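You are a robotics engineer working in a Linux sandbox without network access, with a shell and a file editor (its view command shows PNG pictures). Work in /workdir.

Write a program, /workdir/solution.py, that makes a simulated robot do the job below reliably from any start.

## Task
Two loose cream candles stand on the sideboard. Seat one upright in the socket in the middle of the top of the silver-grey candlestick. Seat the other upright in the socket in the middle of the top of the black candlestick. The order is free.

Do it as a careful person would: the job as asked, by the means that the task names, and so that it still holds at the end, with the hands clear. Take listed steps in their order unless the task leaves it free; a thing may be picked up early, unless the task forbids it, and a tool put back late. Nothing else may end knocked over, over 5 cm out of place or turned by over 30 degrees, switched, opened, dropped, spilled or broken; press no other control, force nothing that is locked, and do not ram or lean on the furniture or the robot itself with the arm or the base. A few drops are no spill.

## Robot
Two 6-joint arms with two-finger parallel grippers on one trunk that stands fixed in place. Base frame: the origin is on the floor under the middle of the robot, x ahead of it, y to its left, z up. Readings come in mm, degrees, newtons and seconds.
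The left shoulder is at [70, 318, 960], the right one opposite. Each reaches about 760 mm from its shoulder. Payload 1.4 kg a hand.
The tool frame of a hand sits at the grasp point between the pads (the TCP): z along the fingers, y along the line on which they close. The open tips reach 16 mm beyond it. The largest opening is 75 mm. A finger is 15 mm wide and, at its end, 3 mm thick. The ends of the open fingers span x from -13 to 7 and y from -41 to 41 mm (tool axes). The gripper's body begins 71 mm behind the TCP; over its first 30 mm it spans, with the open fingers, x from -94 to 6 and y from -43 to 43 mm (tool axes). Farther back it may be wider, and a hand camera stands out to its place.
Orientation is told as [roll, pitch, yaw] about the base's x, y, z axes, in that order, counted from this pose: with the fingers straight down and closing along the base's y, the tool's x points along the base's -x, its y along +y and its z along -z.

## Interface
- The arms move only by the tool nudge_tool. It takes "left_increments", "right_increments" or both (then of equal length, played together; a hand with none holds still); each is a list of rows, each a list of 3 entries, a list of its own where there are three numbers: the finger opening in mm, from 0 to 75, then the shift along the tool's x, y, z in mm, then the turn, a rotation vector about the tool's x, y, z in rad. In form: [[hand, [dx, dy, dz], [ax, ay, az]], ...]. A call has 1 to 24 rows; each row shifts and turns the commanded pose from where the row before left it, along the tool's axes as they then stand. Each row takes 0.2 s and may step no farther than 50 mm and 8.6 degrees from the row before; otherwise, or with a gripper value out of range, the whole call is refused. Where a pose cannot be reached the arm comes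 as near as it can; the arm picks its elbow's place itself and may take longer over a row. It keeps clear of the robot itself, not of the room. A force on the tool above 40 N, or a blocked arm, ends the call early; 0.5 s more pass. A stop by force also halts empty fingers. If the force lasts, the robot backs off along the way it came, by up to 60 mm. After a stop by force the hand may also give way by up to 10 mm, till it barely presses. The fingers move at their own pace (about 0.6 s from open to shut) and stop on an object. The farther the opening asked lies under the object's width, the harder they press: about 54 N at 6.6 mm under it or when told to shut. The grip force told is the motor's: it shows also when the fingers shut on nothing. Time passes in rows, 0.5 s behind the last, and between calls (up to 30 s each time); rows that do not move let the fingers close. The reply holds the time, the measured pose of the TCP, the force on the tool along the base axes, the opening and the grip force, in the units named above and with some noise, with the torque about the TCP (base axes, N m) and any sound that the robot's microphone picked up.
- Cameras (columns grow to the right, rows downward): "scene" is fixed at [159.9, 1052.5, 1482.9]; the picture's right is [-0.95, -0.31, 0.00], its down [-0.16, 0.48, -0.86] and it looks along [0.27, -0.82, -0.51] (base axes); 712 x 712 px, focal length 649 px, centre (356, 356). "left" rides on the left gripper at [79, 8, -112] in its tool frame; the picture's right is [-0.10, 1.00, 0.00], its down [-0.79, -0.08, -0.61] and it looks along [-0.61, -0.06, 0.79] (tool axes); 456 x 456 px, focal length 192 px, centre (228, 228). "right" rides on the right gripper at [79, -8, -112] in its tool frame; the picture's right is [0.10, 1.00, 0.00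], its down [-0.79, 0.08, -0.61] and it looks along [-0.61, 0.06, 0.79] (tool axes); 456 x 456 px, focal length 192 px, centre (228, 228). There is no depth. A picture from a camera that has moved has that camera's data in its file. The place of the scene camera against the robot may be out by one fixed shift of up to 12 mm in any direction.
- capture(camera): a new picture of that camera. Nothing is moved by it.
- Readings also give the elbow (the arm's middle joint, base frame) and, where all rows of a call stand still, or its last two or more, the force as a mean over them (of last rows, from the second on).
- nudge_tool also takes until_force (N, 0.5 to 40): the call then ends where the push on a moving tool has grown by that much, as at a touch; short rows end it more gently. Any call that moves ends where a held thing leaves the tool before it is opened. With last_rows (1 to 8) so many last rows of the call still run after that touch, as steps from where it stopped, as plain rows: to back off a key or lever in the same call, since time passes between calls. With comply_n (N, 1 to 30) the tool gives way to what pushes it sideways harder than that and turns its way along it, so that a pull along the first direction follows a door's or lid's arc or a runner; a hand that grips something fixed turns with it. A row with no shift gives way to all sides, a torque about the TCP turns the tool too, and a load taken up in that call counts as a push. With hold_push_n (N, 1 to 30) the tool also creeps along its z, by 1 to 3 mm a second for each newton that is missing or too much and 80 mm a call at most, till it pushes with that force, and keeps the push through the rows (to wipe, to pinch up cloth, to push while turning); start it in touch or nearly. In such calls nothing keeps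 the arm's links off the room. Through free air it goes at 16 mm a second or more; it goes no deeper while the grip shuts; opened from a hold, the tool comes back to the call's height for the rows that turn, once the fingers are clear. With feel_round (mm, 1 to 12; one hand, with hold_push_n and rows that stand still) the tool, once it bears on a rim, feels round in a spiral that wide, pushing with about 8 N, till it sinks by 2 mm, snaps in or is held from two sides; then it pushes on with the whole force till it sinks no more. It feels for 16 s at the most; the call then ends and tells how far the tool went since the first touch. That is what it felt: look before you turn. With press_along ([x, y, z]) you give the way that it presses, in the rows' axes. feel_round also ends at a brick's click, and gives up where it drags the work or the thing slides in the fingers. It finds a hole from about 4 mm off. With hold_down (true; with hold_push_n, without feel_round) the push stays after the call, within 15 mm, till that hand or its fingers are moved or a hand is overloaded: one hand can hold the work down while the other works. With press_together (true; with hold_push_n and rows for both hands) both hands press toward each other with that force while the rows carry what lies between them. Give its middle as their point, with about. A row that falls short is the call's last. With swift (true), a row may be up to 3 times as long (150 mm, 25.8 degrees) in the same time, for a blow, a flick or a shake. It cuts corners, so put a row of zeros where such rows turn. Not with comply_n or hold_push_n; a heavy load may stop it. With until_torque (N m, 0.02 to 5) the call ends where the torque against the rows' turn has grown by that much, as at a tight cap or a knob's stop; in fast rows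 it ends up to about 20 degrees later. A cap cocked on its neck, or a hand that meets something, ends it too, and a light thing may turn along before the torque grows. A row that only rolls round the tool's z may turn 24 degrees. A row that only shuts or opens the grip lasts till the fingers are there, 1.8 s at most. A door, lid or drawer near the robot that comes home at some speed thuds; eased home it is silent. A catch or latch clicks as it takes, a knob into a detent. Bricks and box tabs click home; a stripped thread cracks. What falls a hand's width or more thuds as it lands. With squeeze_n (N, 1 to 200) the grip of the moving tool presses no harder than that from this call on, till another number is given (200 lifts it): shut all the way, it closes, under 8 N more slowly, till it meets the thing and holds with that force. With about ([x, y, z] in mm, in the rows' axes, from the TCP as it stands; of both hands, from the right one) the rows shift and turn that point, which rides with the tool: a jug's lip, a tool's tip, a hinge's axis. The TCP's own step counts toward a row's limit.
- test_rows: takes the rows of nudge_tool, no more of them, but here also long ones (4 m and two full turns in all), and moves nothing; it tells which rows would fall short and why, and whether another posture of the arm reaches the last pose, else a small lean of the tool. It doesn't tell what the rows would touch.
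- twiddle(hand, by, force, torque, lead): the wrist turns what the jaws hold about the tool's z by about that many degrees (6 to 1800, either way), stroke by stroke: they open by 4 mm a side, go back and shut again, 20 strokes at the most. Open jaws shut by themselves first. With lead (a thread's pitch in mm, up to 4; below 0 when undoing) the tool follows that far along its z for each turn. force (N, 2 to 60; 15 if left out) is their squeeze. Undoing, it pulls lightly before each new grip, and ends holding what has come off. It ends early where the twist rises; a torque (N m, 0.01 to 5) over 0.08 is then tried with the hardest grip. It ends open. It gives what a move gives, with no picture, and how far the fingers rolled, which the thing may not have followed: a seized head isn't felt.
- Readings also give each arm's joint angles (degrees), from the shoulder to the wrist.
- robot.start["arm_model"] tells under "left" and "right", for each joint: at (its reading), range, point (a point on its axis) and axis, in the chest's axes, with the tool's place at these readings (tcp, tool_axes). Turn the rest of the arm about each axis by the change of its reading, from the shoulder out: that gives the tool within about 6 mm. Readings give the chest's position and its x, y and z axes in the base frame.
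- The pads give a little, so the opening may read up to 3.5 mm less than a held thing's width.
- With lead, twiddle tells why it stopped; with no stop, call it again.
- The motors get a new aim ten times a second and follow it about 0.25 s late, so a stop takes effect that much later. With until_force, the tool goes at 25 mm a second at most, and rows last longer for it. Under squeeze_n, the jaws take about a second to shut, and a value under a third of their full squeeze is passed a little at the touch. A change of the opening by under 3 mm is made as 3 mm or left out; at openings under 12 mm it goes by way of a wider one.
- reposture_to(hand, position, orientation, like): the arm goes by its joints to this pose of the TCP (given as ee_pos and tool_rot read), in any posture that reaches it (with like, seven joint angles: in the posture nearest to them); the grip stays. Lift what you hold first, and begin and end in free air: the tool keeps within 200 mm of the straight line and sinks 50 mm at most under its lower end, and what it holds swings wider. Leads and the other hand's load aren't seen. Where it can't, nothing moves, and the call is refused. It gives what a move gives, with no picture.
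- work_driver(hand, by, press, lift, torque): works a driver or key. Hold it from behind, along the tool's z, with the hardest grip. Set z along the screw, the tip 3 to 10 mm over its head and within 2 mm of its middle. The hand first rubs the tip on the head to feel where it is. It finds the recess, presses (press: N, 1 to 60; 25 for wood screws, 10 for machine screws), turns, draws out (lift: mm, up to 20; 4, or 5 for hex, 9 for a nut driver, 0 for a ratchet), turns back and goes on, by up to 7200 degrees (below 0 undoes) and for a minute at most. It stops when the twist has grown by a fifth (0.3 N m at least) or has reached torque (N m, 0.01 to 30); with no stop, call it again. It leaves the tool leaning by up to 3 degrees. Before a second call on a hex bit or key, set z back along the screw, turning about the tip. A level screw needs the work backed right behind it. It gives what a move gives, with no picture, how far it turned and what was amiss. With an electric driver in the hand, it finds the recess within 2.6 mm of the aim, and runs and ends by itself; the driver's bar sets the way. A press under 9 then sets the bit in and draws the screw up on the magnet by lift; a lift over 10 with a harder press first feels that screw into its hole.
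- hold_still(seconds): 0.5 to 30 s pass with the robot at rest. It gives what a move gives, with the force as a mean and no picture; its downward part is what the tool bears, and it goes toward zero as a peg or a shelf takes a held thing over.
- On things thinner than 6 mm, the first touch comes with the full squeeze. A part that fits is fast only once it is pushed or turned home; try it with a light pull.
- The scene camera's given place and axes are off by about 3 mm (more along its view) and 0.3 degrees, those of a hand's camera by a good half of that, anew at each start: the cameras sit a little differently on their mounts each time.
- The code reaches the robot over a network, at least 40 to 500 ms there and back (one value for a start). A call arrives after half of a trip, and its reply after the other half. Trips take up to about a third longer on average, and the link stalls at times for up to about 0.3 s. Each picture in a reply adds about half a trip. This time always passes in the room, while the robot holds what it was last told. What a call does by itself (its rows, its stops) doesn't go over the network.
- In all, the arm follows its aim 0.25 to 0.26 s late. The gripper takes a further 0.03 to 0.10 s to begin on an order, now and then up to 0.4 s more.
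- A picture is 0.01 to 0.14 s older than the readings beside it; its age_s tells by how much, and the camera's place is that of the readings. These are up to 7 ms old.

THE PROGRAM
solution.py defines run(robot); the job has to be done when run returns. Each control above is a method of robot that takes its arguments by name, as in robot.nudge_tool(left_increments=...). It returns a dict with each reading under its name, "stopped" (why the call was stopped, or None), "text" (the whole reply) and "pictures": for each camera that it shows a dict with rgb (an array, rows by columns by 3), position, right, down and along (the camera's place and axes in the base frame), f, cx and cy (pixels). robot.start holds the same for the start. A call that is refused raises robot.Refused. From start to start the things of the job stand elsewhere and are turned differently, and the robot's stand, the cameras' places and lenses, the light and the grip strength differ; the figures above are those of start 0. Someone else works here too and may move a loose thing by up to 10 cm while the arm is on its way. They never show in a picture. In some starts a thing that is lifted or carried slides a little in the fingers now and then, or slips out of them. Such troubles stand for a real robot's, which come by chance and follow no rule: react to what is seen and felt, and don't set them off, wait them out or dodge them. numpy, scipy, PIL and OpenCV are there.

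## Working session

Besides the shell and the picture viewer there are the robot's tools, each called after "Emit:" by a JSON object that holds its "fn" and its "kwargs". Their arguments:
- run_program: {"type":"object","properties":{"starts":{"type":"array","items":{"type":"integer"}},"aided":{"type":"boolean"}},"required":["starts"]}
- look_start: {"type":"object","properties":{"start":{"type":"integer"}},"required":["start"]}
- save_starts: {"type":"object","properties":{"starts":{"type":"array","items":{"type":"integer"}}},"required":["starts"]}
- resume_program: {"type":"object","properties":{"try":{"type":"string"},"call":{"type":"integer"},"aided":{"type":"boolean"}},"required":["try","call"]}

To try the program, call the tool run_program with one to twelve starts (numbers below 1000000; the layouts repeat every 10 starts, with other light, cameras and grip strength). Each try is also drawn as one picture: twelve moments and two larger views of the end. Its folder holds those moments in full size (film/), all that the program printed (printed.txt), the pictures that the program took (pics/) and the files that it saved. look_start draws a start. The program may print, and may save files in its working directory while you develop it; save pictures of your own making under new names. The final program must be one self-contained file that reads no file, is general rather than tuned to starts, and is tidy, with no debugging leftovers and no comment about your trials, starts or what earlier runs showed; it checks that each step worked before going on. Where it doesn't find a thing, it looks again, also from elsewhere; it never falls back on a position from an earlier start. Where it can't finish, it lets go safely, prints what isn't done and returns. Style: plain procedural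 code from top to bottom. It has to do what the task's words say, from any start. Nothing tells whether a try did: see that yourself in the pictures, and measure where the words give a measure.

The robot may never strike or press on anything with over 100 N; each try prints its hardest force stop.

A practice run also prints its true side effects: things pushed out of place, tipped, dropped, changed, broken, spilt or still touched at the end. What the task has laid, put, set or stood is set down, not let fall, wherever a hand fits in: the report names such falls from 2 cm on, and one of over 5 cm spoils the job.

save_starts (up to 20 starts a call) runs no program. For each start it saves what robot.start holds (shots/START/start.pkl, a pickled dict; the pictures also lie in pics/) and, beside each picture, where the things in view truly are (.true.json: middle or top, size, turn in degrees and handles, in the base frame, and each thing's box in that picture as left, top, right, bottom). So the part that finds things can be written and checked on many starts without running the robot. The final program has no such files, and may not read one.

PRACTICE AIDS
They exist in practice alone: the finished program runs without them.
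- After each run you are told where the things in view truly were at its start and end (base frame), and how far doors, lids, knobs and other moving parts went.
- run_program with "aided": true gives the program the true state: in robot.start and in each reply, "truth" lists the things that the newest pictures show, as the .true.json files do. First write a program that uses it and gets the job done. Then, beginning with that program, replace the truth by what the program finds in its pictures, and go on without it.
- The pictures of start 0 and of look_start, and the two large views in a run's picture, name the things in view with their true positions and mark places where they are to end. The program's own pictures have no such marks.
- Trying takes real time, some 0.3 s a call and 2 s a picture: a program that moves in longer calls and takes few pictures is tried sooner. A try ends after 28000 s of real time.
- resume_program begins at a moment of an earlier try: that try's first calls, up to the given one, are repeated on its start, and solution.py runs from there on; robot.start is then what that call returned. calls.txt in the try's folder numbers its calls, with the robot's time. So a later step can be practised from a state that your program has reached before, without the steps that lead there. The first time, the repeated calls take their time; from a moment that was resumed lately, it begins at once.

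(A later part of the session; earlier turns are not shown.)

```bash
cd /workdir && sed -n 420,860p solution.py
```

```text
    first = FIRST[view.hand]
    offsets, mount_turn, mount_shift = np.split(state[first:first + 12], [6, 9])
    tcp, rot, points, axes = forward(world.arm[view.hand], np.array([view.joints, view.joints + offsets]))
    correction = rot[1] @ rot[0].T
    camera = correction @ view.axes @ turn(mount_turn)
    place = tcp[1] + correction @ (view.place - tcp[0]) + camera @ mount_shift
    slope = np.zeros((6, len(state)))
    slope[:, first:first + 6] = np.c_[np.cross(axes[1], place - points[1]), axes[1]].T
    slope[3:, first + 6:first + 9] = slope[:3, first + 9:first + 12] = camera
    return place, camera, slope


def foot_of(world, thing, state=None):
    state = world.state if state is None else state
    return state[[thing.index, thing.index + 1, TOP]]


def expected_pose(world, view, thing, state=None):
    """Foot and axis of a standing thing in the camera's frame, and their slope by the state."""
    place, camera, slope = true_camera(world, view, state)
    offset = foot_of(world, thing, state) - place
    shift = cross_matrix(offset) @ slope[3:] - slope[:3]
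    shift[[0, 1, 2], [thing.index, thing.index + 1, TOP]] += 1
    return offset @ camera, UP @ camera, np.vstack([camera.T @ shift, -camera.T @ slope[3:]])


def let_joints_wander(world, view, least=0.04):
    """Play and sag change a little with every move of a joint."""
    travel = np.degrees(np.abs(view.joints - world.last_joints.get(view.hand, view.joints)))
    index = FIRST[view.hand] + np.arange(6)
    world.cov[index, index] += np.radians(least) ** 2 + np.radians(0.04) ** 2 * travel / 2
    world.last_joints[view.hand] = view.joints


def add_thing(world, kind, spot):
    """Make room in the filter for a thing near this spot; filled counts the votes for a candle in its socket."""
    thing = SimpleNamespace(kind=kind, index=len(world.state), seen=0, missed=0, in_place=None, doubted=False,
                            filled=0, too_high=0.0)
    world.state = np.r_[world.state, spot[:2]]
    world.cov = np.pad(world.cov, (0, 2))
    world.cov[-2:, -2:] = 60.0 ** 2 * np.eye(2)
    return thing


def absorb(world, view, thing, fit, limit, slack=0.0):
    """Let a fit correct the filter, unless it contradicts what is known; slack allows for a moved thing."""
    cov = world.cov.copy()
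    loose = np.r_[thing.index, thing.index + 1, FIRST[view.hand] + np.arange(6)]
    cov[loose, loose] += np.r_[slack, slack, np.radians([0.3 * (slack > 0)] * 6)] ** 2
    blur, about_middle = np.zeros((6, 6)), np.eye(6)
    blur[:3, :3] = 0.001 ** 2 * (fit.middle @ fit.middle) * np.eye(3) + 0.003 ** 2 * np.outer(fit.middle, fit.middle)
    blur[3:, 3:] = np.radians(0.2 + 3 * max(0, 0.7 - fit.sight)) ** 2 * np.eye(3)
    about_middle[:3, 3:] = cross_matrix(fit.middle - fit.foot)
    noise = (np.eye(6) + fit.rows @ about_middle @ blur @ about_middle.T @ fit.rows.T) * (6 if slack else 1)
    state = world.state
    for _ in range(3):
        foot, axis, slope = expected_pose(world, view, thing, state)
        slope = fit.rows @ slope
        difference = np.r_[foot - fit.foot, np.cross(fit.axis, axis)]
        surprise = fit.residual - fit.rows @ difference + slope @ (state - world.state)
        inverse_spread = np.linalg.inv(slope @ cov @ slope.T + noise)
        gain = cov @ slope.T @ inverse_spread
        state = world.state + gain @ surprise
    if surprise @ inverse_spread @ surprise > limit:
        return False
    cov -= gain @ slope @ cov
    world.state, world.cov = state, (cov + cov.T) / 2
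    thing.seen += 1
    return True


def hidden_parts(world, view, thing=None):
    """The view's mask, with the known things that stand before this one, or with all of them."""
    mask = view.mask.copy()
    distance = np.linalg.norm(expected_pose(world, view, thing)[0]) if thing else np.inf
    for other in world.things:
        foot, axis, _ = expected_pose(world, view, other)
        if other is not thing and not other.missed and np.linalg.norm(foot) < distance:
            paint_thing(mask, view, other.kind, foot, axis)
            if other.filled > 0:
                paint_thing(mask, view, "candle", foot + axis * (HEIGHT[other.kind] - SOCKET_DEPTH), axis)
    return mask


def fit_expected(world, view, thing, mask):
    """Fits of a known thing around the place where it should appear, the best first; none if it is out of sight."""
    foot, axis, slope = expected_pose(world, view, thing)
    points, spots, _ = placed_outline(view, thing.kind, foot, axis, 3.0)
    visible = (lookup(mask, spots, 1) == 0) & (points[:, 2] > 20)
    if visible.mean() < 0.3 and visible.sum() < 35:
        return []
    cov = slope @ world.cov @ slope.T + np.linalg.inv(pose_prior(1.5, 0.4))
    pixel = np.linalg.norm(foot + axis * HEIGHT[thing.kind] / 2) / view.f
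    sideways = thing_axes(foot, axis)[1]
    upward = unit(np.cross(foot + axis * HEIGHT[thing.kind] / 2, sideways))
    wide = min(24, 3 + 3 * np.sqrt(max(d @ cov[:3, :3] @ d for d in (sideways, upward))) / pixel)
    shifts = np.array(list(itertools.product(np.arange(-wide, wide + 0.1, 1.0), repeat=2)))
    feet = foot + pixel * shifts @ np.array([sideways, upward])
    scores = outline_scores(view, mask, thing.kind, feet, axis, BRIGHTER_THAN_TOP[thing.kind])
    shifted = feet[np.argmax(scores - 0.1 * (shifts ** 2).sum(1) / wide ** 2)]
    fits = [fit_outline(view, mask, thing.kind, start, axis, np.linalg.inv(cov), (reach, 2, 1.5, 1.5))
            for start, reach in ((foot, 2), (shifted, 3))]
    fits = sorted(filter(None, fits), key=lambda fit: -fit.support - 0.03 * (fit is fits[0]))
    if fits and fits[0].sight > 0.5 and fits[0].support < 0.95:
        return [try_other_distances(view, mask, fits[0], np.linalg.inv(cov)), *fits]
    return fits


def recognise(world, view, thing, mask):
    """True if a known thing is seen in its place, False if it isn't there, None if one can't tell."""
    fits = fit_expected(world, view, thing, mask)
    if not fits:
        return None
    good = [fit for fit in fits if fit.support > max(fits[0].support - 0.3, 0.5 if thing.kind == "silver" else 0.6)]
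    if thing.kind == "candle" and np.linalg.norm(fits[0].foot) < 350:
        good = [fit for fit in good if fit.footing > LEAST_FOOTING]
    for (limit, slack), fit in itertools.product([(30, 0), (12, 5), (20, 30)], good):
        if (not slack or fit.sight > 0.5 or fit.support > 0.8) and absorb(world, view, thing, fit, limit, slack):
            thing.missed = 0
            return True
    thing.missed += fits[0].sight > 0.5
    return False if fits[0].sight > 0.5 else None


def check_socket(world, view, stick, mask):
    """Count a vote for or against a candle in the socket; from nearby, measure how much too high it stands."""
    foot, axis, _ = expected_pose(world, view, stick)
    paint_thing(mask, view, stick.kind, foot, axis, 1)
    floor = foot + axis * (HEIGHT[stick.kind] - SOCKET_DEPTH)
    fit = fit_candle(view, mask, floor, axis, floor, thing_axes(foot, axis)[1], 4.0, 1.0, 2.0)
    if fit is not None and fit.sight > 0.45 and np.linalg.norm(floor) < 560:
        stick.filled = np.clip(stick.filled + int(fit.support > 0.8) - int(fit.support < 0.6), -1, 3)
        if fit.support > 0.8 and np.linalg.norm(floor) < 280:
            stick.too_high = (fit.foot - floor) @ axis


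def spots_on_top(world, view, place, camera):
    """Places on the top, within the arms' reach and in sight, about a pixel or two apart."""
    yaw, distance = np.meshgrid(np.arange(-np.pi / 2, np.pi / 2, 1.6 / view.f), np.exp(np.arange(4.6, 6.7, 0.014)))
    spots = np.c_[place[0] + (distance * np.cos(yaw)).ravel(), place[1] + (distance * np.sin(yaw)).ravel(),
                  np.full(yaw.size, world.state[TOP])]
    shoulder = world.arm["left"].point[0]
    reach = np.hypot(spots[:, 0] - shoulder[0], np.abs(spots[:, 1]) - shoulder[1])
    spots = spots[(reach < 780) & (spots[:, 0] > 260) & (np.abs(spots[:, 1]) < 650)]
    middle = (spots + 35 * UP - place) @ camera
    return spots[(lookup(view.mask, pixels(view, middle), 1) == 0) & (middle[:, 2] > 40)]


def discover(world, view, kind):
    """Find standing things of a kind that aren't known yet, and take them into the filter."""
    place, camera, slope = true_camera(world, view)
    doubt = np.degrees(np.sqrt(np.trace(slope[3:5] @ world.cov @ slope[3:5].T)))
    mask = hidden_parts(world, view)
    polarity = BRIGHTER_THAN_TOP[kind]
    leans = itertools.product((-4, 0, 4), repeat=2) if doubt > 2 else [(0, 0)]
    guesses = []
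    for lean in leans:
        leaning = turn(np.radians([*lean, 0])) @ camera
        spots = spots_on_top(world, view, place, leaning)
        if len(spots) == 0:
            continue
        feet = (spots - place) @ leaning
        scores = outline_scores(view, mask, kind, feet, UP @ leaning, polarity)
        for _ in range(3):
            best = scores.argmax()
            guesses.append((scores[best], feet[best], UP @ leaning))
            scores[np.linalg.norm(spots - spots[best], axis=1) < 25] = -1
    for score, foot, axis in sorted(guesses, key=lambda guess: -guess[0]):
        if score < 0.25:
            break
        prior = pose_prior(20, doubt + 0.5)
        fit = fit_outline(view, mask, kind, foot, axis, prior, (4, 3, 2, 1.5, 1.5), polarity)
        fit = fit and try_other_distances(view, mask, fit, prior)
        if fit is None or fit.sight < 0.6 or fit.support < 0.65 or not has_colour(view, mask, fit):
            continue
        place, camera, _ = true_camera(world, view)
        thing = add_thing(world, kind, place + camera @ fit.foot)
        if absorb(world, view, thing, fit, 20.0):
            world.things = [other for other in world.things if other.kind != kind or not other.missed
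                            or np.linalg.norm(foot_of(world, other) - foot_of(world, thing)) > 20] + [thing]
            paint_thing(mask, view, kind, fit.foot, fit.axis)


def best_known(world, kind, count):
    """The things of a kind that were seen most often, and more than once."""
    things = [thing for thing in world.things if thing.kind == kind and thing.seen > 1]
    return sorted(things, key=lambda thing: (thing.missed, -thing.seen))[:count]


def candlesticks(world):
    return best_known(world, "silver", 1) + best_known(world, "black", 1)


def loose_count(world):
    """How many candles must still stand on the sideboard."""
    return max(0, 2 - bool(world.held) - sum(stick.filled > 0 for stick in candlesticks(world)))


def lacking(world):
    """The kinds of which fewer are known than there must be."""
    counts = {"black": 1, "candle": loose_count(world), "silver": 1}
    return [kind for kind, count in counts.items()
            if sum(not thing.missed for thing in best_known(world, kind, count)) < count]


def study(world, view):
    """Recognise the known things in a view, and see whether the candlesticks hold candles."""
    let_joints_wander(world, view)
    for thing in sorted(world.things, key=lambda thing: ("black", "candle", "silver").index(thing.kind)):
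        mask = hidden_parts(world, view, thing)
        thing.in_place = recognise(world, view, thing, mask)
        if thing.in_place and thing.kind != "candle":
            check_socket(world, view, thing, mask)


def take_stock(world, view):
    """Study a view, forget the things that are gone and look for those that are lacking."""
    study(world, view)
    world.things = [thing for thing in world.things if thing.missed < min(thing.seen, 2)]
    for kind in lacking(world):
        discover(world, view, kind)


def find_plants(world, views):
    """Columns (x, y, radius, top) around the places that are green, or yellow, in the views of both hands."""
    grid = np.mgrid[250:850:12, -750:750:12, 15:400:12].reshape(3, -1).T + UP * world.state[TOP]
    votes = []
    for view in views:
        place, camera, _ = true_camera(world, view)
        points = (grid - place) @ camera
        red, green, blue = view.rgb.transpose(2, 0, 1)
        coloured = np.dstack([green > 1.15 * np.maximum(red, blue) + 2, np.minimum(red, green) > 1.8 * blue + 15])
        vote = 2 * cv2.dilate(coloured.astype(np.uint8), np.ones((7, 7))).astype(np.int8) - 1
        votes.append(lookup(vote * (view.mask == 0)[..., None], pixels(view, points), 0) * (points[:, 2:] > 30))
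    hits, misses = np.array(votes) > 0, np.array(votes) < 0
    left = np.array([view.hand == "left" for view in views])
    solid = grid[(hits[left].any(0) & hits[~left].any(0) & (hits.sum(0) >= 3 + 2 * misses.sum(0))).any(1)]
    cells = np.rint(solid[:, :2] / 30) * 30
    columns = [(*cell, 20, solid[(cells == cell).all(1), 2].max() + 8) for cell in np.unique(cells, axis=0)]
    return np.array(columns).reshape(-1, 4)


# ---------------------------------------------------------------- room for the hand

APPROACH_OPENING = 48.0
HOOK_LEAN = 15.0
UNUSABLE = 1e4


def hand_balls(hand, opening):
    """Balls (x, y, z, radius in the tool's frame) that fill the fingers, the wrist and the camera."""
    finger = np.array([(0, 2, 10, 7), (-6, 5, -8, 11), (-4, 10, -30, 11), (-28, 10, -30, 12), (-4, 15, -55, 13),
                       (-40, 15, -55, 13), (-76, 15, -58, 13)]) + [0, opening / 2, 0, 0]
    body = [(x, y, -82, 20) for x in (-10, -45, -80) for y in (-28, 0, 28)]
    wrist = [(-44, 0, z, 36) for z in range(-115, -250, -32)] + [(-110, 0, -170, 42)]
    camera = [(x, 6 * SIDE[hand], -124, 9) for x in (0, 20, 40, 60)] + [(86, 9 * SIDE[hand], -121.5, 14)]
    return np.vstack([finger, finger * [1, -1, 1, 1], body, wrist, camera])


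def obstacles(world, hand, without=()):
    """Upright columns (x, y, radius, top) for all that the hand must keep clear of."""
    idle = world.arm["right" if hand == "left" else "left"].point[0]
    columns = [(idle[0] + 170, idle[1], 90, 2000), *world.plants]
    for thing in world.things:
        x, y, z = foot_of(world, thing)
        if any(thing is other for other in without):
            continue
        if thing.kind == "candle":
            columns.append((x, y, CANDLE_RADIUS, z + CANDLE_LENGTH + 6))
        else:
            columns += [(x, y, 35, z + 12), (x, y, 17, z + HEIGHT[thing.kind])]
            if thing.filled > 0:
                columns.append((x, y, CANDLE_RADIUS, z + HEIGHT[thing.kind] - SOCKET_DEPTH + CANDLE_LENGTH + 6))
    return np.array(columns)


def judge_poses(world, hand, positions, rotations, balls, columns):
    """For each pose: the room beside the arm, the room over the top, and the reach to spare."""
    arm = world.arm[hand]
    joints, miss = inverse(arm, positions, rotations)
    points = forward(arm, joints)[2]
    share = np.linspace(0, 0.85, 6)[:, None]
    centres = np.concatenate([positions[:, None] + balls[:, :3] @ rotations.transpose(0, 2, 1),
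                              points[:, 2:3] * (1 - share) + points[:, 3:4] * share], 1)
    radii = np.r_[balls[:, 3], [38] * 6]
    room = np.full(len(positions), 100.0)
    for x, y, radius, top in columns:
        beside = np.hypot(centres[..., 0] - x, centres[..., 1] - y) - radius
        above = centres[..., 2] - top
        gap = np.hypot(np.maximum(beside, 0), np.maximum(above, 0)) + np.minimum(np.maximum(beside, above), 0)
        room = np.minimum(room, (gap - radii).min(1))
    over = (centres[..., 2] - radii)[:, :len(hand_balls(hand, 0))].min(1) - world.state[TOP]
    spare = arm.span - np.linalg.norm(points[:, 3] - points[:, 1], axis=1)
    bounds = np.degrees(np.minimum(joints - arm.limits[:, 0], arm.limits[:, 1] - joints)).min(1)
    return room, over, np.where(miss < 0.5, np.minimum(spare, 3 * bounds - 12), -miss - 10)


def pose_costs(room, over, spare):
    """Penalty for tight places and for a stretched arm; huge where a pose can't be used."""
    wants = np.maximum(0, [(32 - room) / 6, (20 - over) / 5, (35 - spare) / 10])
    return (wants ** 2).sum(0) + UNUSABLE * ((room < 3) | (over < 5) | (spare < 15))


def costs_at(world, hand, poses, balls, without=()):
    positions, rotations = (np.array(part) for part in zip(*poses))
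    return pose_costs(*judge_poses(world, hand, positions, rotations, balls, obstacles(world, hand, without)))


def bearing(world, hand, point):
    """The heading from an arm's base to a point."""
    offset = point - world.arm[hand].point[0]
    return np.degrees(np.arctan2(offset[1], offset[0]))


def pulled_in(world, hand, pose, back, height):
    """A pose drawn back towards the arm's base and set to a height."""
    position = pose[0] - heading(bearing(world, hand, pose[0])) * back
    return np.r_[position[:2], height], pose[1]


def arc(world, hand, start, end, step=25.0):
    """Poses from one to another, swinging about the arm's base; the first is left out."""
    base = world.arm[hand].point[0] * [1, 1, 0]
    swing = [np.radians(bearing(world, hand, pose[0])) for pose in (start, end)]
    (p0, r0), (p1, r1) = [(turn(-a * UP) @ (p - base), turn(-a * UP) @ r) for a, (p, r) in zip(swing, (start, end))]
    twist = turn_vector(r1 @ r0.T)
    count = 1 + int(max(np.linalg.norm(end[0] - start[0]) / step,
                        np.degrees(np.linalg.norm(twist) + abs(swing[1] - swing[0])) / 5))
    share = np.arange(1, count + 1)[:, None] / count
    around = turn((swing[0] + share * (swing[1] - swing[0])) * UP)
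    return base + (around @ (p0 + share * (p1 - p0))[..., None])[..., 0], around @ turn(share * twist) @ r0


def find_path(world, hand, start, end, balls, columns):
    """The roomiest of the paths that rise, swing over and sink; None if none is free."""
    paths = [[start, end]]
    lowest = max(start[0][2], end[0][2])
    for rise, out, into in itertools.product((0, 25, 55, 90, 140, 200), (0, 50, 140), (0, 50, 140)):
        if lowest + rise < world.state[TOP] + 350:
            corners = [pulled_in(world, hand, pose, back, lowest + rise) for pose, back in ((start, out), (end, into))]
            paths.append([start, *corners, end])
            if into == 50 and rise:
                away = pulled_in(world, hand, start, out, start[0][2] + 30 * (out == 0))
                paths.append([start, away, *corners, end])
    legs = [[arc(world, hand, a, b, 16.0) for a, b in zip(path, path[1:])] for path in paths]
    poses = [[np.concatenate(part) for part in zip(*leg)] for leg in legs]
    positions, rotations = (np.concatenate(part) for part in zip(*poses))
    room, over, spare = judge_poses(world, hand, positions, rotations, balls, columns)
    room_at_start = judge_poses(world, hand, start[0][None], start[1][None], balls, columns)[0][0]
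    near_start = np.linalg.norm(positions - start[0], axis=1) < 20
    room = np.where(near_start & (room > room_at_start - 1), np.maximum(room, 4), room)
    costs = pose_costs(room, over, np.where(spare > 0, spare + 10, spare)) + 0.15
    totals = [part.sum() for part in np.split(costs, np.cumsum([len(p) for p, _ in poses])[:-1])]
    return paths[int(np.argmin(totals))] if min(totals) < UNUSABLE else None


def grip_for(pitch):
    """Foot and axis, in the tool's frame, of a standing candle taken with this pitch."""
    camera_drop = 86 * np.sin(np.radians(pitch)) - 121.5 * np.cos(np.radians(pitch)) + 14
    axis = UP @ hand_axes(pitch, 0)
    return -axis * np.clip(camera_drop + 14, 42, 63), axis


def holding_pose(grip, foot, yaw, lean=0.0):
    """The tool's pose that puts a gripped candle's foot at a point, its top leaning back towards the arm."""
    axis = UP * np.cos(np.radians(lean)) - heading(yaw) * np.sin(np.radians(lean))
    across = unit(np.array([0, 1.0, 0]) - grip[1] * grip[1][1])
    wanted = heading(yaw + 90)
    rot = np.c_[np.cross(wanted, axis), wanted, axis] @ np.array([np.cross(across, grip[1]), across, grip[1]])
    return foot - rot @ grip[0], rot


def rim_of(world, stick):
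    return foot_of(world, stick) + UP * HEIGHT[stick.kind]


def taking_poses(grip, foot, yaw):
    """From where a standing candle is looked at, and where it is gripped."""
    position, rot = holding_pose(grip, foot, yaw)
    return [(position + UP * 45 - heading(yaw) * 35, rot), (position, rot)]


def seating_poses(grip, rim, yaw):
    """The candle near the socket, over it and in it, then the open hand drawn back."""
    seated = holding_pose(grip, rim - UP * SOCKET_DEPTH, yaw)
    return [holding_pose(grip, rim + UP * 26 - heading(yaw) * 8, yaw, HOOK_LEAN),
            holding_pose(grip, rim + UP * 10 + heading(yaw) * 9, yaw, HOOK_LEAN),
            seated, (seated[0] + UP * 20 - heading(yaw) * 45, seated[1])]


def best_yaw(world, hand, grip, point, poses_at, without):
    """Cost and heading of the best way to reach a point with this grip."""
    swerves = np.arange(-60, 61, 10)
    yaws = bearing(world, hand, point) + swerves
    poses = [pose for yaw in yaws for pose in poses_at(grip, point, yaw)]
    costs = costs_at(world, hand, poses, hand_balls(hand, APPROACH_OPENING), without)
    costs = costs.reshape(len(yaws), -1).max(1) + (swerves / 22) ** 2
    return costs.min(), yaws[costs.argmin()]


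def plan_next(world, candles, sticks):
    """The best next job, as hand, candle, candlestick, grip and headings, that leaves a good last one."""
    jobs = []
    for hand, pitch in itertools.product(HANDS, (50, 55, 60, 64, 68, 71)):
        grip = grip_for(pitch)
        takes = [best_yaw(world, hand, grip, foot_of(world, candle), taking_poses, [candle]) for candle in candles]
        later_takes = [best_yaw(world, hand, grip, foot_of(world, candle), taking_poses, candles) for candle in candles]
        for stick in sticks:
            seat_cost, seat_yaw = best_yaw(world, hand, grip, rim_of(world, stick), seating_poses, [stick, *candles])
            for candle, (cost, take_yaw), (later_cost, _) in zip(candles, takes, later_takes):
                carry = np.linalg.norm(foot_of(world, candle) - foot_of(world, stick))
                extra = seat_cost + ((pitch - 50) / 12) ** 2 + carry / 200
                jobs.append(SimpleNamespace(hand=hand, candle=candle, stick=stick, grip=grip, take_yaw=take_yaw,
                                            seat_yaw=seat_yaw, cost=cost + extra, later_cost=later_cost + extra))
    for job in jobs:
        rest = [other.later_cost for other in jobs if other.candle is not job.candle and other.stick is not job.stick]
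        job.total = job.cost + min(rest, default=0)
    return min((job for job in jobs if job.cost < UNUSABLE), default=None, key=lambda job: job.total)


# ---------------------------------------------------------------- moving and looking

# Poses of the left hand (x, y, z, pitch, yaw) that overlook the sideboard; the right hand's are mirrored.
LOOKOUTS = [(290, 290, 1140, 48, -15), (300, 170, 1140, 48, -30), (320, 200, 1125, 52, 0), (300, 260, 1135, 50, -45)]
SPARE_LOOKOUTS = [(300, 330, 1140, 42, 20), (310, 60, 1150, 42, -25), (390, 230, 1200, 32, -15),
                  (310, 110, 1150, 42, 10)]


class Setback(Exception):
    """A step did not work; the program takes stock and tries anew."""


def true_pose(world, hand):
    """Where the tool truly is, by its reading and the joint offsets."""
    joints = read_joints(world, hand)
    tcp, rot, _, _ = forward(world.arm[hand], np.array([joints, joints + joint_offsets(world, hand)]))
    position, axes = read_pose(world, hand)
    return position + tcp[1] - tcp[0], rot[1] @ rot[0].T @ axes


def holds(world, hand):
```

```bash
cd /workdir && sed -n 860,1300p solution.py; md5sum solution.py; cp solution.py bak/final_a.py
```

```text
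def holds(world, hand):
    return world.held is not None and world.held.hand == hand


def command(world, hand, positions, rotations, rest=1, **options):
    """Send the tool through poses in the readings' frame, a row for each, and let it rest."""
    rows, opening = [], float(world.opening[hand])
    here, axes = world.aim[hand]
    for position, rot in zip(positions, rotations):
        twist = turn_vector(axes.T @ rot)
        count = 1 + int(max(np.linalg.norm(position - here) / 45, np.degrees(np.linalg.norm(twist)) / 8))
        for _ in range(count):
            rows.append([opening, ((position - here) / count @ axes).tolist(), (twist / count).tolist()])
            axes = axes @ turn(twist / count)
        here = position
    rows += [[opening, [0.0] * 3, [0.0] * 3]] * rest
    for first in range(0, len(rows), 24):
        world.reply = world.robot.nudge_tool(**{hand + "_increments": rows[first:first + 24]}, **options)
        if world.reply["stopped"]:
            break
    world.aim[hand] = read_pose(world, hand) if world.reply["stopped"] else (here, axes)
    if holds(world, hand) and world.reply[hand + "_width"] < 2 * CANDLE_RADIUS - 6:
        world.held = None
        raise Setback("the candle slipped out of the %s hand" % hand)
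    if world.reply["stopped"] or np.linalg.norm(read_pose(world, hand)[0] - here) > 30:
        raise Setback("the %s hand did not get where it was sent (%s)" % (hand, world.reply["stopped"] or "no stop"))


def learn_lag(arm, lag, joints, way, miss):
    """Correct a second filter, of each joint's sag and friction, by what a move through these joints missed."""
    tcp, _, points, axes = forward(arm, joints[-1])
    by_tool = np.linalg.pinv(np.c_[np.cross(axes, tcp - points), 250 * axes].T, 1e-3)
    scatter = by_tool @ by_tool.T
    travelled = np.abs(joints[-1] - joints[0])
    lag.cov[:6, :6] += 0.04 * scatter + np.diag(np.radians(0.017 ** 2) * travelled)
    idle = np.abs(joints[-1] - joints[-2]) < np.radians([0, 0.12, 0.12, 0.12, 0, 0])
    noise = (0.6 if len(joints) == 2 else 1.5) * scatter + np.diag(np.radians(0.07) ** 2 + idle)
    slope = np.c_[np.eye(6), np.diag(way)]
    gain = lag.cov @ slope.T @ np.linalg.inv(slope @ lag.cov @ slope.T + noise)
    lag.state += gain @ np.clip(miss, -0.03, 0.03)
    lag.cov -= gain @ slope @ lag.cov


def joints_within_reach(arm, positions, rotations):
    """Joint angles for many poses; one that would stretch the arm out is drawn in towards its base."""
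    for _ in range(20):
        joints, miss = inverse(arm, positions, rotations)
        far = joints[:, 2] < np.radians(26)
        if not far.any():
            break
        positions = positions - 3 * far[:, None] * unit((positions - arm.point[0]) * [1, 1, 0])
    if far.any() or miss.max() > 25:
        raise Setback("a pose is out of the arm's reach")
    return joints


def drive(world, hand, positions, rotations, in_free_air=True):
    """Move through true poses, leading each joint by what its sag and its friction take."""
    arm, lag = world.arm[hand], world.lag[hand]
    position, rot = true_pose(world, hand)
    joints = np.vstack([inverse(arm, position[None], rot[None])[0], joints_within_reach(arm, positions, rotations)])
    ways = np.clip(np.diff(joints, axis=0) / np.radians([0.35, 0.05, 0.1, 0.1, 0.2, 0.2]), -1, 1)
    ways[:, 1] *= np.linalg.norm((positions - arm.point[0])[:, :2], axis=1) / 500
    leads = np.vstack([np.zeros(6), lag.state[:6] + ways * lag.state[6:]])
    tcp, axes = forward(arm, joints + leads - joint_offsets(world, hand))[:2]
    reading = read_pose(world, hand)
    command(world, hand, reading[0] + tcp[1:] - tcp[0], axes[1:] @ axes[0].T @ reading[1])
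    if in_free_air:
        position, rot = true_pose(world, hand)
        learn_lag(arm, lag, joints, ways[-1], joints[-1] - inverse(arm, position[None], rot[None])[0][0])


def move(world, hand, waypoints, step=25.0):
    """Move through true poses, on arcs about the arm's base."""
    corners = [true_pose(world, hand), *waypoints]
    legs = [arc(world, hand, a, b, step) for a, b in zip(corners, corners[1:])]
    drive(world, hand, *(np.concatenate(part) for part in zip(*legs)))


def shift(world, hand, up, back=0.0, step=10.0):
    """Move up, and back from where the fingers point."""
    position, rot = true_pose(world, hand)
    ahead = np.cross(rot[:, 1], UP)
    move(world, hand, [(position + UP * up - unit(ahead) * back, rot)], step)


def grip_of(world):
    """Foot and axis of the held candle in the tool's frame."""
    held = world.held
    return held.mount[0] + held.mount[1] @ held.foot, held.mount[1] @ held.axis


def loaded_balls(world, hand):
    """The hand's balls as it is now, with those of a candle in it."""
    balls = hand_balls(hand, max(world.opening[hand], 20))
    if not holds(world, hand):
        return balls
    foot, axis = grip_of(world)
    return np.vstack([balls, [(*(foot + axis * h), 11) for h in (8, 24, 40)]])


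def path_to(world, hand, end):
    return find_path(world, hand, true_pose(world, hand), end, loaded_balls(world, hand), obstacles(world, hand))


def travel(world, hand, end):
    """Go to a true pose by a path that is clear of the things, for the hand and for what it holds."""
    path = path_to(world, hand, end)
    if path is None:
        raise Setback("there is no clear path for the %s hand" % hand)
    move(world, hand, path[1:])


def set_opening(world, hand, opening, rest=3, **options):
    world.opening[hand] = opening
    command(world, hand, [], [], rest, **options)


def take_view(world, hand):
    """A new picture of a hand's camera, with a candle in that hand masked out."""
    picture = world.robot.capture(camera=hand)["pictures"][hand]
    view = make_view(picture, hand, read_joints(world, hand), read_pose(world, hand), world.reply[hand + "_width"])
    view.hand_mask = view.mask.copy()
    if holds(world, hand):
        paint_thing(view.mask, view, "candle", world.held.foot, world.held.axis, 3)
    return view


def look(world, hand, needed=None):
    """Look from where the hand is; the needed thing has to be seen, and nothing may have left its place."""
    view = take_view(world, hand)
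    study(world, view)
    for thing in world.things:
        if (thing is needed and not thing.in_place) or (thing.in_place is False and not thing.doubted):
            thing.doubted = True
            raise Setback("the %s is not where it was" % NAME[thing.kind])
    return view


def lookout(hand, numbers=LOOKOUTS[0]):
    x, y, z, pitch, yaw = numbers
    return np.array([x, y * SIDE[hand], z], float), hand_axes(pitch, yaw * SIDE[hand])


def leave_start(world, hand):
    """Back away from the sideboard before rising, since leaves may hang beside the fingers."""
    position, rot = true_pose(world, hand)
    yaw = bearing(world, hand, position)
    back = np.linalg.norm((position - world.arm[hand].point[0])[:2]) - 175
    world.opening[hand] = APPROACH_OPENING
    tilt = turn(-np.radians(np.clip((position[2] - 930) / 4, 0, 30)) * heading(yaw + 90))
    clear = pulled_in(world, hand, (position, tilt @ rot), max(back, 0), position[2] + 10)
    raised = pulled_in(world, hand, (position, hand_axes(30, yaw)), max(back - 25, 0), 1080)
    move(world, hand, [clear, raised, lookout(hand)])
    world.started.add(hand)


def retreat(world, hand):
    """Bring a hand from wherever it is to its first lookout."""
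    if hand not in world.started:
        return leave_start(world, hand)
    if not holds(world, hand) and world.opening[hand] != APPROACH_OPENING:
        set_opening(world, hand, APPROACH_OPENING)
    if np.linalg.norm(true_pose(world, hand)[0] - lookout(hand)[0]) > 40:
        shift(world, hand, 25, 0 if holds(world, hand) else 35)
        travel(world, hand, lookout(hand))


def survey(world):
    """Look over the sideboard with both hands' cameras, and from further places if something is lacking."""
    views = []
    for lookouts, hand in itertools.product((LOOKOUTS, SPARE_LOOKOUTS), HANDS):
        if lookouts is SPARE_LOOKOUTS and not lacking(world):
            break
        for numbers in lookouts:
            path = path_to(world, hand, lookout(hand, numbers))
            if path is None:
                continue
            move(world, hand, path[1:])
            views.append(take_view(world, hand))
            take_stock(world, views[-1])
        if len({view.hand for view in views}) == 2:
            world.plants = find_plants(world, views)
        travel(world, hand, lookout(hand))


# ---------------------------------------------------------------- the job

# Steps (ahead of the socket's middle, above its rim, lean) that hook the foot in, straighten and lower the candle.
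HOOK = [(6, 6, HOOK_LEAN), (5, 3, HOOK_LEAN), (4, 1, HOOK_LEAN), (1.5, 0, HOOK_LEAN), (-1.5, -1, HOOK_LEAN),
        (-4, -2, HOOK_LEAN), (-4, -4, 13.5), (-3.5, -5.5, 11.5), (-3, -7, 9), (-2, -9, 6), (-1, -11.5, 3),
        (0, -14, 0), (0, -17, 0)]
# How far to the left each try at a socket aims, and whether the candle's lean in the hand is measured afresh for it.
SOCKET_TRIES = [(0, False), (0, False), (0, False), (0, True), (1, False), (-1, False), (0, True), (0, False)]
SQUEEZE_N = 50
ATTEMPTS = 10


def camera_mount(world, view):
    """Place and axes of a view's camera in the tool's frame."""
    place, camera, _ = true_camera(world, view)
    position, rot = true_pose(world, view.hand)
    return (place - position) @ rot, rot.T @ camera


def fit_held(world, view, mask, across, swing, standing=False):
    """Fit the held candle from how it was gripped: it may slide along its axis and swing between the pads."""
    held = world.held
    foot, axis = held.gripped
    if not standing:
        foot = foot + axis * (held.slid + find_slide(view, mask, held.foot, held.axis))
    return fit_candle(view, mask, foot, axis, -held.mount[0] @ held.mount[1], held.mount[1][1],
                      0.1 if standing else 0.8, across, swing)


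def follow_held(world, view, mask, loosely=False):
    """Keep up with a candle that slides or swings in the fingers."""
    held = world.held
    held.mount = camera_mount(world, view)
    slid, swung = fit_held(world, view, mask, 0.1, 0.2), fit_held(world, view, mask, 0.3, 6.0)
    if slid is None or swung is None:
        return
    fit = swung if loosely or swung.support > slid.support + 0.2 else slid
    if fit.support > 0.5:
        held.foot, held.axis = fit.foot, fit.axis
        held.slid = (fit.foot - held.gripped[0]) @ held.gripped[1]


def stop_short(world, hand, thing, yaw):
    """Go to a pose well above and before a thing, and see whether all is still in place."""
    top = foot_of(world, thing) + UP * HEIGHT[thing.kind]
    poses = [(top + UP * rise - heading(yaw + swerve) * back, hand_axes(50, yaw + swerve))
             for swerve, rise, back in itertools.product((0, -25, 25), (80, 130), (75, 130))]
    costs = costs_at(world, hand, poses, loaded_balls(world, hand)) + 0.3 * np.arange(len(poses))
    if costs.min() < UNUSABLE:
        travel(world, hand, poses[costs.argmin()])
        view = look(world, hand)
        if thing.in_place is False:
            raise Setback("the %s is not where it was" % NAME[thing.kind])
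        if holds(world, hand):
            follow_held(world, view, view.hand_mask)


def take_candle(world, job):
    """Close in on a standing candle by sight, grip it, lift it and measure how it sits in the hand."""
    hand, candle = job.hand, job.candle
    stop_short(world, hand, candle, job.take_yaw)
    travel(world, hand, taking_poses(job.grip, foot_of(world, candle), job.take_yaw)[0])
    look(world, hand, candle)
    for _ in range(4):
        move(world, hand, [holding_pose(job.grip, foot_of(world, candle), job.take_yaw)], 12.0)
        look(world, hand, candle)
        position, rot = true_pose(world, hand)
        error = holding_pose(job.grip, foot_of(world, candle), job.take_yaw)[0] - position
        if abs(error @ rot[:, 1]) < 1.2 and np.linalg.norm(error) < 3.5:
            break
    set_opening(world, hand, 0, 7, squeeze_n=SQUEEZE_N)
    if not -5 < world.reply[hand + "_width"] - 2 * CANDLE_RADIUS < 3:
        raise Setback("the fingers did not close on the candle")
    view = take_view(world, hand)
    foot, axis, _ = expected_pose(world, view, candle)
    world.things = [thing for thing in world.things if thing is not candle]
    world.held = held = SimpleNamespace(hand=hand, mount=camera_mount(world, view), foot=foot, axis=axis,
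                                        gripped=(foot, axis), slid=0.0, origin=foot_of(world, candle))
    fit = fit_held(world, view, view.hand_mask, 2.0, 0.5, standing=True)
    if fit is None or fit.support < 0.5 or fit.footing < LEAST_FOOTING:
        let_go(world)
        raise Setback("the candle is not seen between the fingers")
    held.gripped = held.foot, held.axis = fit.foot, fit.axis
    shift(world, hand, 20, step=8.0)
    view = take_view(world, hand)
    fit = fit_held(world, view, view.hand_mask, 0.15, 1.0)
    if fit is not None and fit.support > 0.5:
        held.gripped = held.foot, held.axis = fit.foot, fit.axis


def let_go(world):
    """Open the hand and draw it back from the candle."""
    hand, world.held = world.held.hand, None
    set_opening(world, hand, APPROACH_OPENING)
    shift(world, hand, 20, 45, 12.0)


def put_down(world):
    """Stand the held candle on the sideboard, at a free spot near to where it was taken."""
    hand, grip = world.held.hand, grip_of(world)
    options = []
    for x, y in itertools.product((0, 50, 100), (0, -60, 60, -120, 120)):
        spot = world.held.origin + [x, y, 0]
        cost, yaw = best_yaw(world, hand, grip, spot, taking_poses, ())
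        cost += costs_at(world, hand, [holding_pose(grip, spot, yaw)], loaded_balls(world, hand))[0]
        options.append((cost + np.hypot(x, y) / 50, spot, yaw))
    _, spot, yaw = min(options, key=lambda option: option[0])
    travel(world, hand, holding_pose(grip, spot + UP * 25, yaw))
    view = take_view(world, hand)
    study(world, view)
    follow_held(world, view, view.hand_mask, True)
    spot[2] = world.state[TOP]
    for height in 10, 3, -2, -5:
        position, rot = holding_pose(grip_of(world), spot + UP * height, yaw)
        drive(world, hand, position[None], rot[None], in_free_air=height > 5)
    let_go(world)


def follow_held_at_socket(world, job, view, loosely=False):
    """Keep up with the held candle, leaving out the part of the picture that the candlestick fills."""
    mask = view.hand_mask.copy()
    paint_thing(mask, view, job.stick.kind, *expected_pose(world, view, job.stick)[:2])
    follow_held(world, view, mask, loosely)


def look_at_socket(world, job, loosely=False):
    """Take a picture that tells anew where the candlestick is and how the candle sits in the hand."""
    view = take_view(world, job.hand)
    let_joints_wander(world, view, 0.1)
    seen = recognise(world, view, job.stick, view.mask)
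    follow_held_at_socket(world, job, view, loosely)
    return seen


def height_over_rim(world, job):
    """How far the held candle's foot is above the socket's rim."""
    position, rot = true_pose(world, job.hand)
    return (position + rot @ grip_of(world)[0] - rim_of(world, job.stick))[2]


def steer(world, job, aside, ahead, height, lean):
    """Bring the held candle's foot to a place over or in the socket."""
    foot = rim_of(world, job.stick) + turn(np.radians(job.seat_yaw) * UP) @ [ahead, aside, height]
    position, rot = holding_pose(grip_of(world), foot, job.seat_yaw, lean)
    drive(world, job.hand, position[None], rot[None], in_free_air=height > 2)


def try_socket(world, job, aside, loosely):
    """One try at bringing the candle into the socket, ended early if it stays on the rim; tell how deep it is in."""
    steer(world, job, aside, 8, 23, HOOK_LEAN)
    seen = []
    for ahead, height in (8, 16), (7, 10):
        steer(world, job, aside, ahead, height, HOOK_LEAN)
        seen.append(look_at_socket(world, job, loosely))
        if False in seen or seen == [None, None]:
            raise Setback("the %s is not where it was" % NAME[job.stick.kind])
    for ahead, height, lean in HOOK:
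        steer(world, job, aside, ahead, height, lean)
        if height < 0 and height_over_rim(world, job) > height + 9:
            break
    follow_held_at_socket(world, job, take_view(world, job.hand))
    return -height_over_rim(world, job)


def seat_candle(world, job):
    """Carry the held candle to a socket, let go only once it is in, and see that it stands there."""
    hand, stick = job.hand, job.stick
    stop_short(world, hand, stick, job.seat_yaw)
    if stick.filled > 0:
        raise Setback("the %s holds a candle already" % NAME[stick.kind])
    travel(world, hand, seating_poses(grip_of(world), rim_of(world, stick), job.seat_yaw)[0])
    if not look_at_socket(world, job):
        raise Setback("the %s is not where it was" % NAME[stick.kind])
    for aside, loosely in SOCKET_TRIES:
        if try_socket(world, job, aside, loosely) > SOCKET_DEPTH - 6:
            break
        shift(world, hand, SOCKET_DEPTH + 6, step=6.0)
    else:
        put_down(world)
        raise Setback("the candle did not go into the %s" % NAME[stick.kind])
    stick.filled = 1
    let_go(world)
    look(world, hand)
    travel(world, hand, lookout(hand))
    if stick.filled < 1:
        raise Setback("no candle is seen in the %s" % NAME[stick.kind])


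def plan_held(world, sticks, kind):
    """A job for the candle that is in a hand already, by preference at the candlestick of this kind."""
    hand = world.held.hand
    for stick in sorted(sticks, key=lambda stick: stick.kind != kind):
        cost, yaw = best_yaw(world, hand, grip_of(world), rim_of(world, stick), seating_poses, [stick])
        if cost < UNUSABLE:
            return SimpleNamespace(hand=hand, stick=stick, seat_yaw=yaw)
    put_down(world)
    raise Setback("no candlestick can be reached with this grip")


def fill_next(world):
    """Seat one more candle."""
    sticks = [stick for stick in candlesticks(world) if stick.filled < 1]
    if not world.held:
        job = plan_next(world, best_known(world, "candle", loose_count(world)), sticks)
        if job is None:
            raise Setback("no loose candle and empty candlestick are found within reach")
        world.goal = job.stick.kind
        take_candle(world, job)
    seat_candle(world, plan_held(world, sticks, world.goal))


def empty_kinds(world):
    """The candlesticks that are not known to hold a candle."""
    filled = [stick.kind for stick in candlesticks(world) if stick.filled > 0]
    return [kind for kind in ("silver", "black") if kind not in filled]


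def give_up(world):
    """Stand a held candle down and draw the hands back, as far as that can be done."""
    for _ in range(3):
        try:
            if world.held:
                retreat(world, world.held.hand)
                put_down(world)
            for hand in HANDS:
                retreat(world, hand)
            return
        except (Setback, world.robot.Refused) as trouble:
            print("Setback:", trouble)


def run(robot):
    """Survey the sideboard and fill both candlesticks; after a setback, draw back and survey again."""
    world = new_world(robot)
    for _ in range(ATTEMPTS):
        try:
            for hand in HANDS:
                retreat(world, hand)
            survey(world)
            for _ in empty_kinds(world):
                fill_next(world)
            for hand in HANDS:
                look(world, hand)
            if not empty_kinds(world):
                break
        except (Setback, robot.Refused) as trouble:
            print("Setback:", trouble)
    else:
        give_up(world)
    for kind in empty_kinds(world):
        print("Not done: no candle is seated in the %s." % NAME[kind])
    for stick in candlesticks(world):
        if stick.filled > 0 and stick.too_high > 4:
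            print("Not done: the candle in the %s stands %.0f mm too high." % (NAME[stick.kind], stick.too_high))
dedd58b7809836ef3622de1ea9ccb99c  solution.py
```

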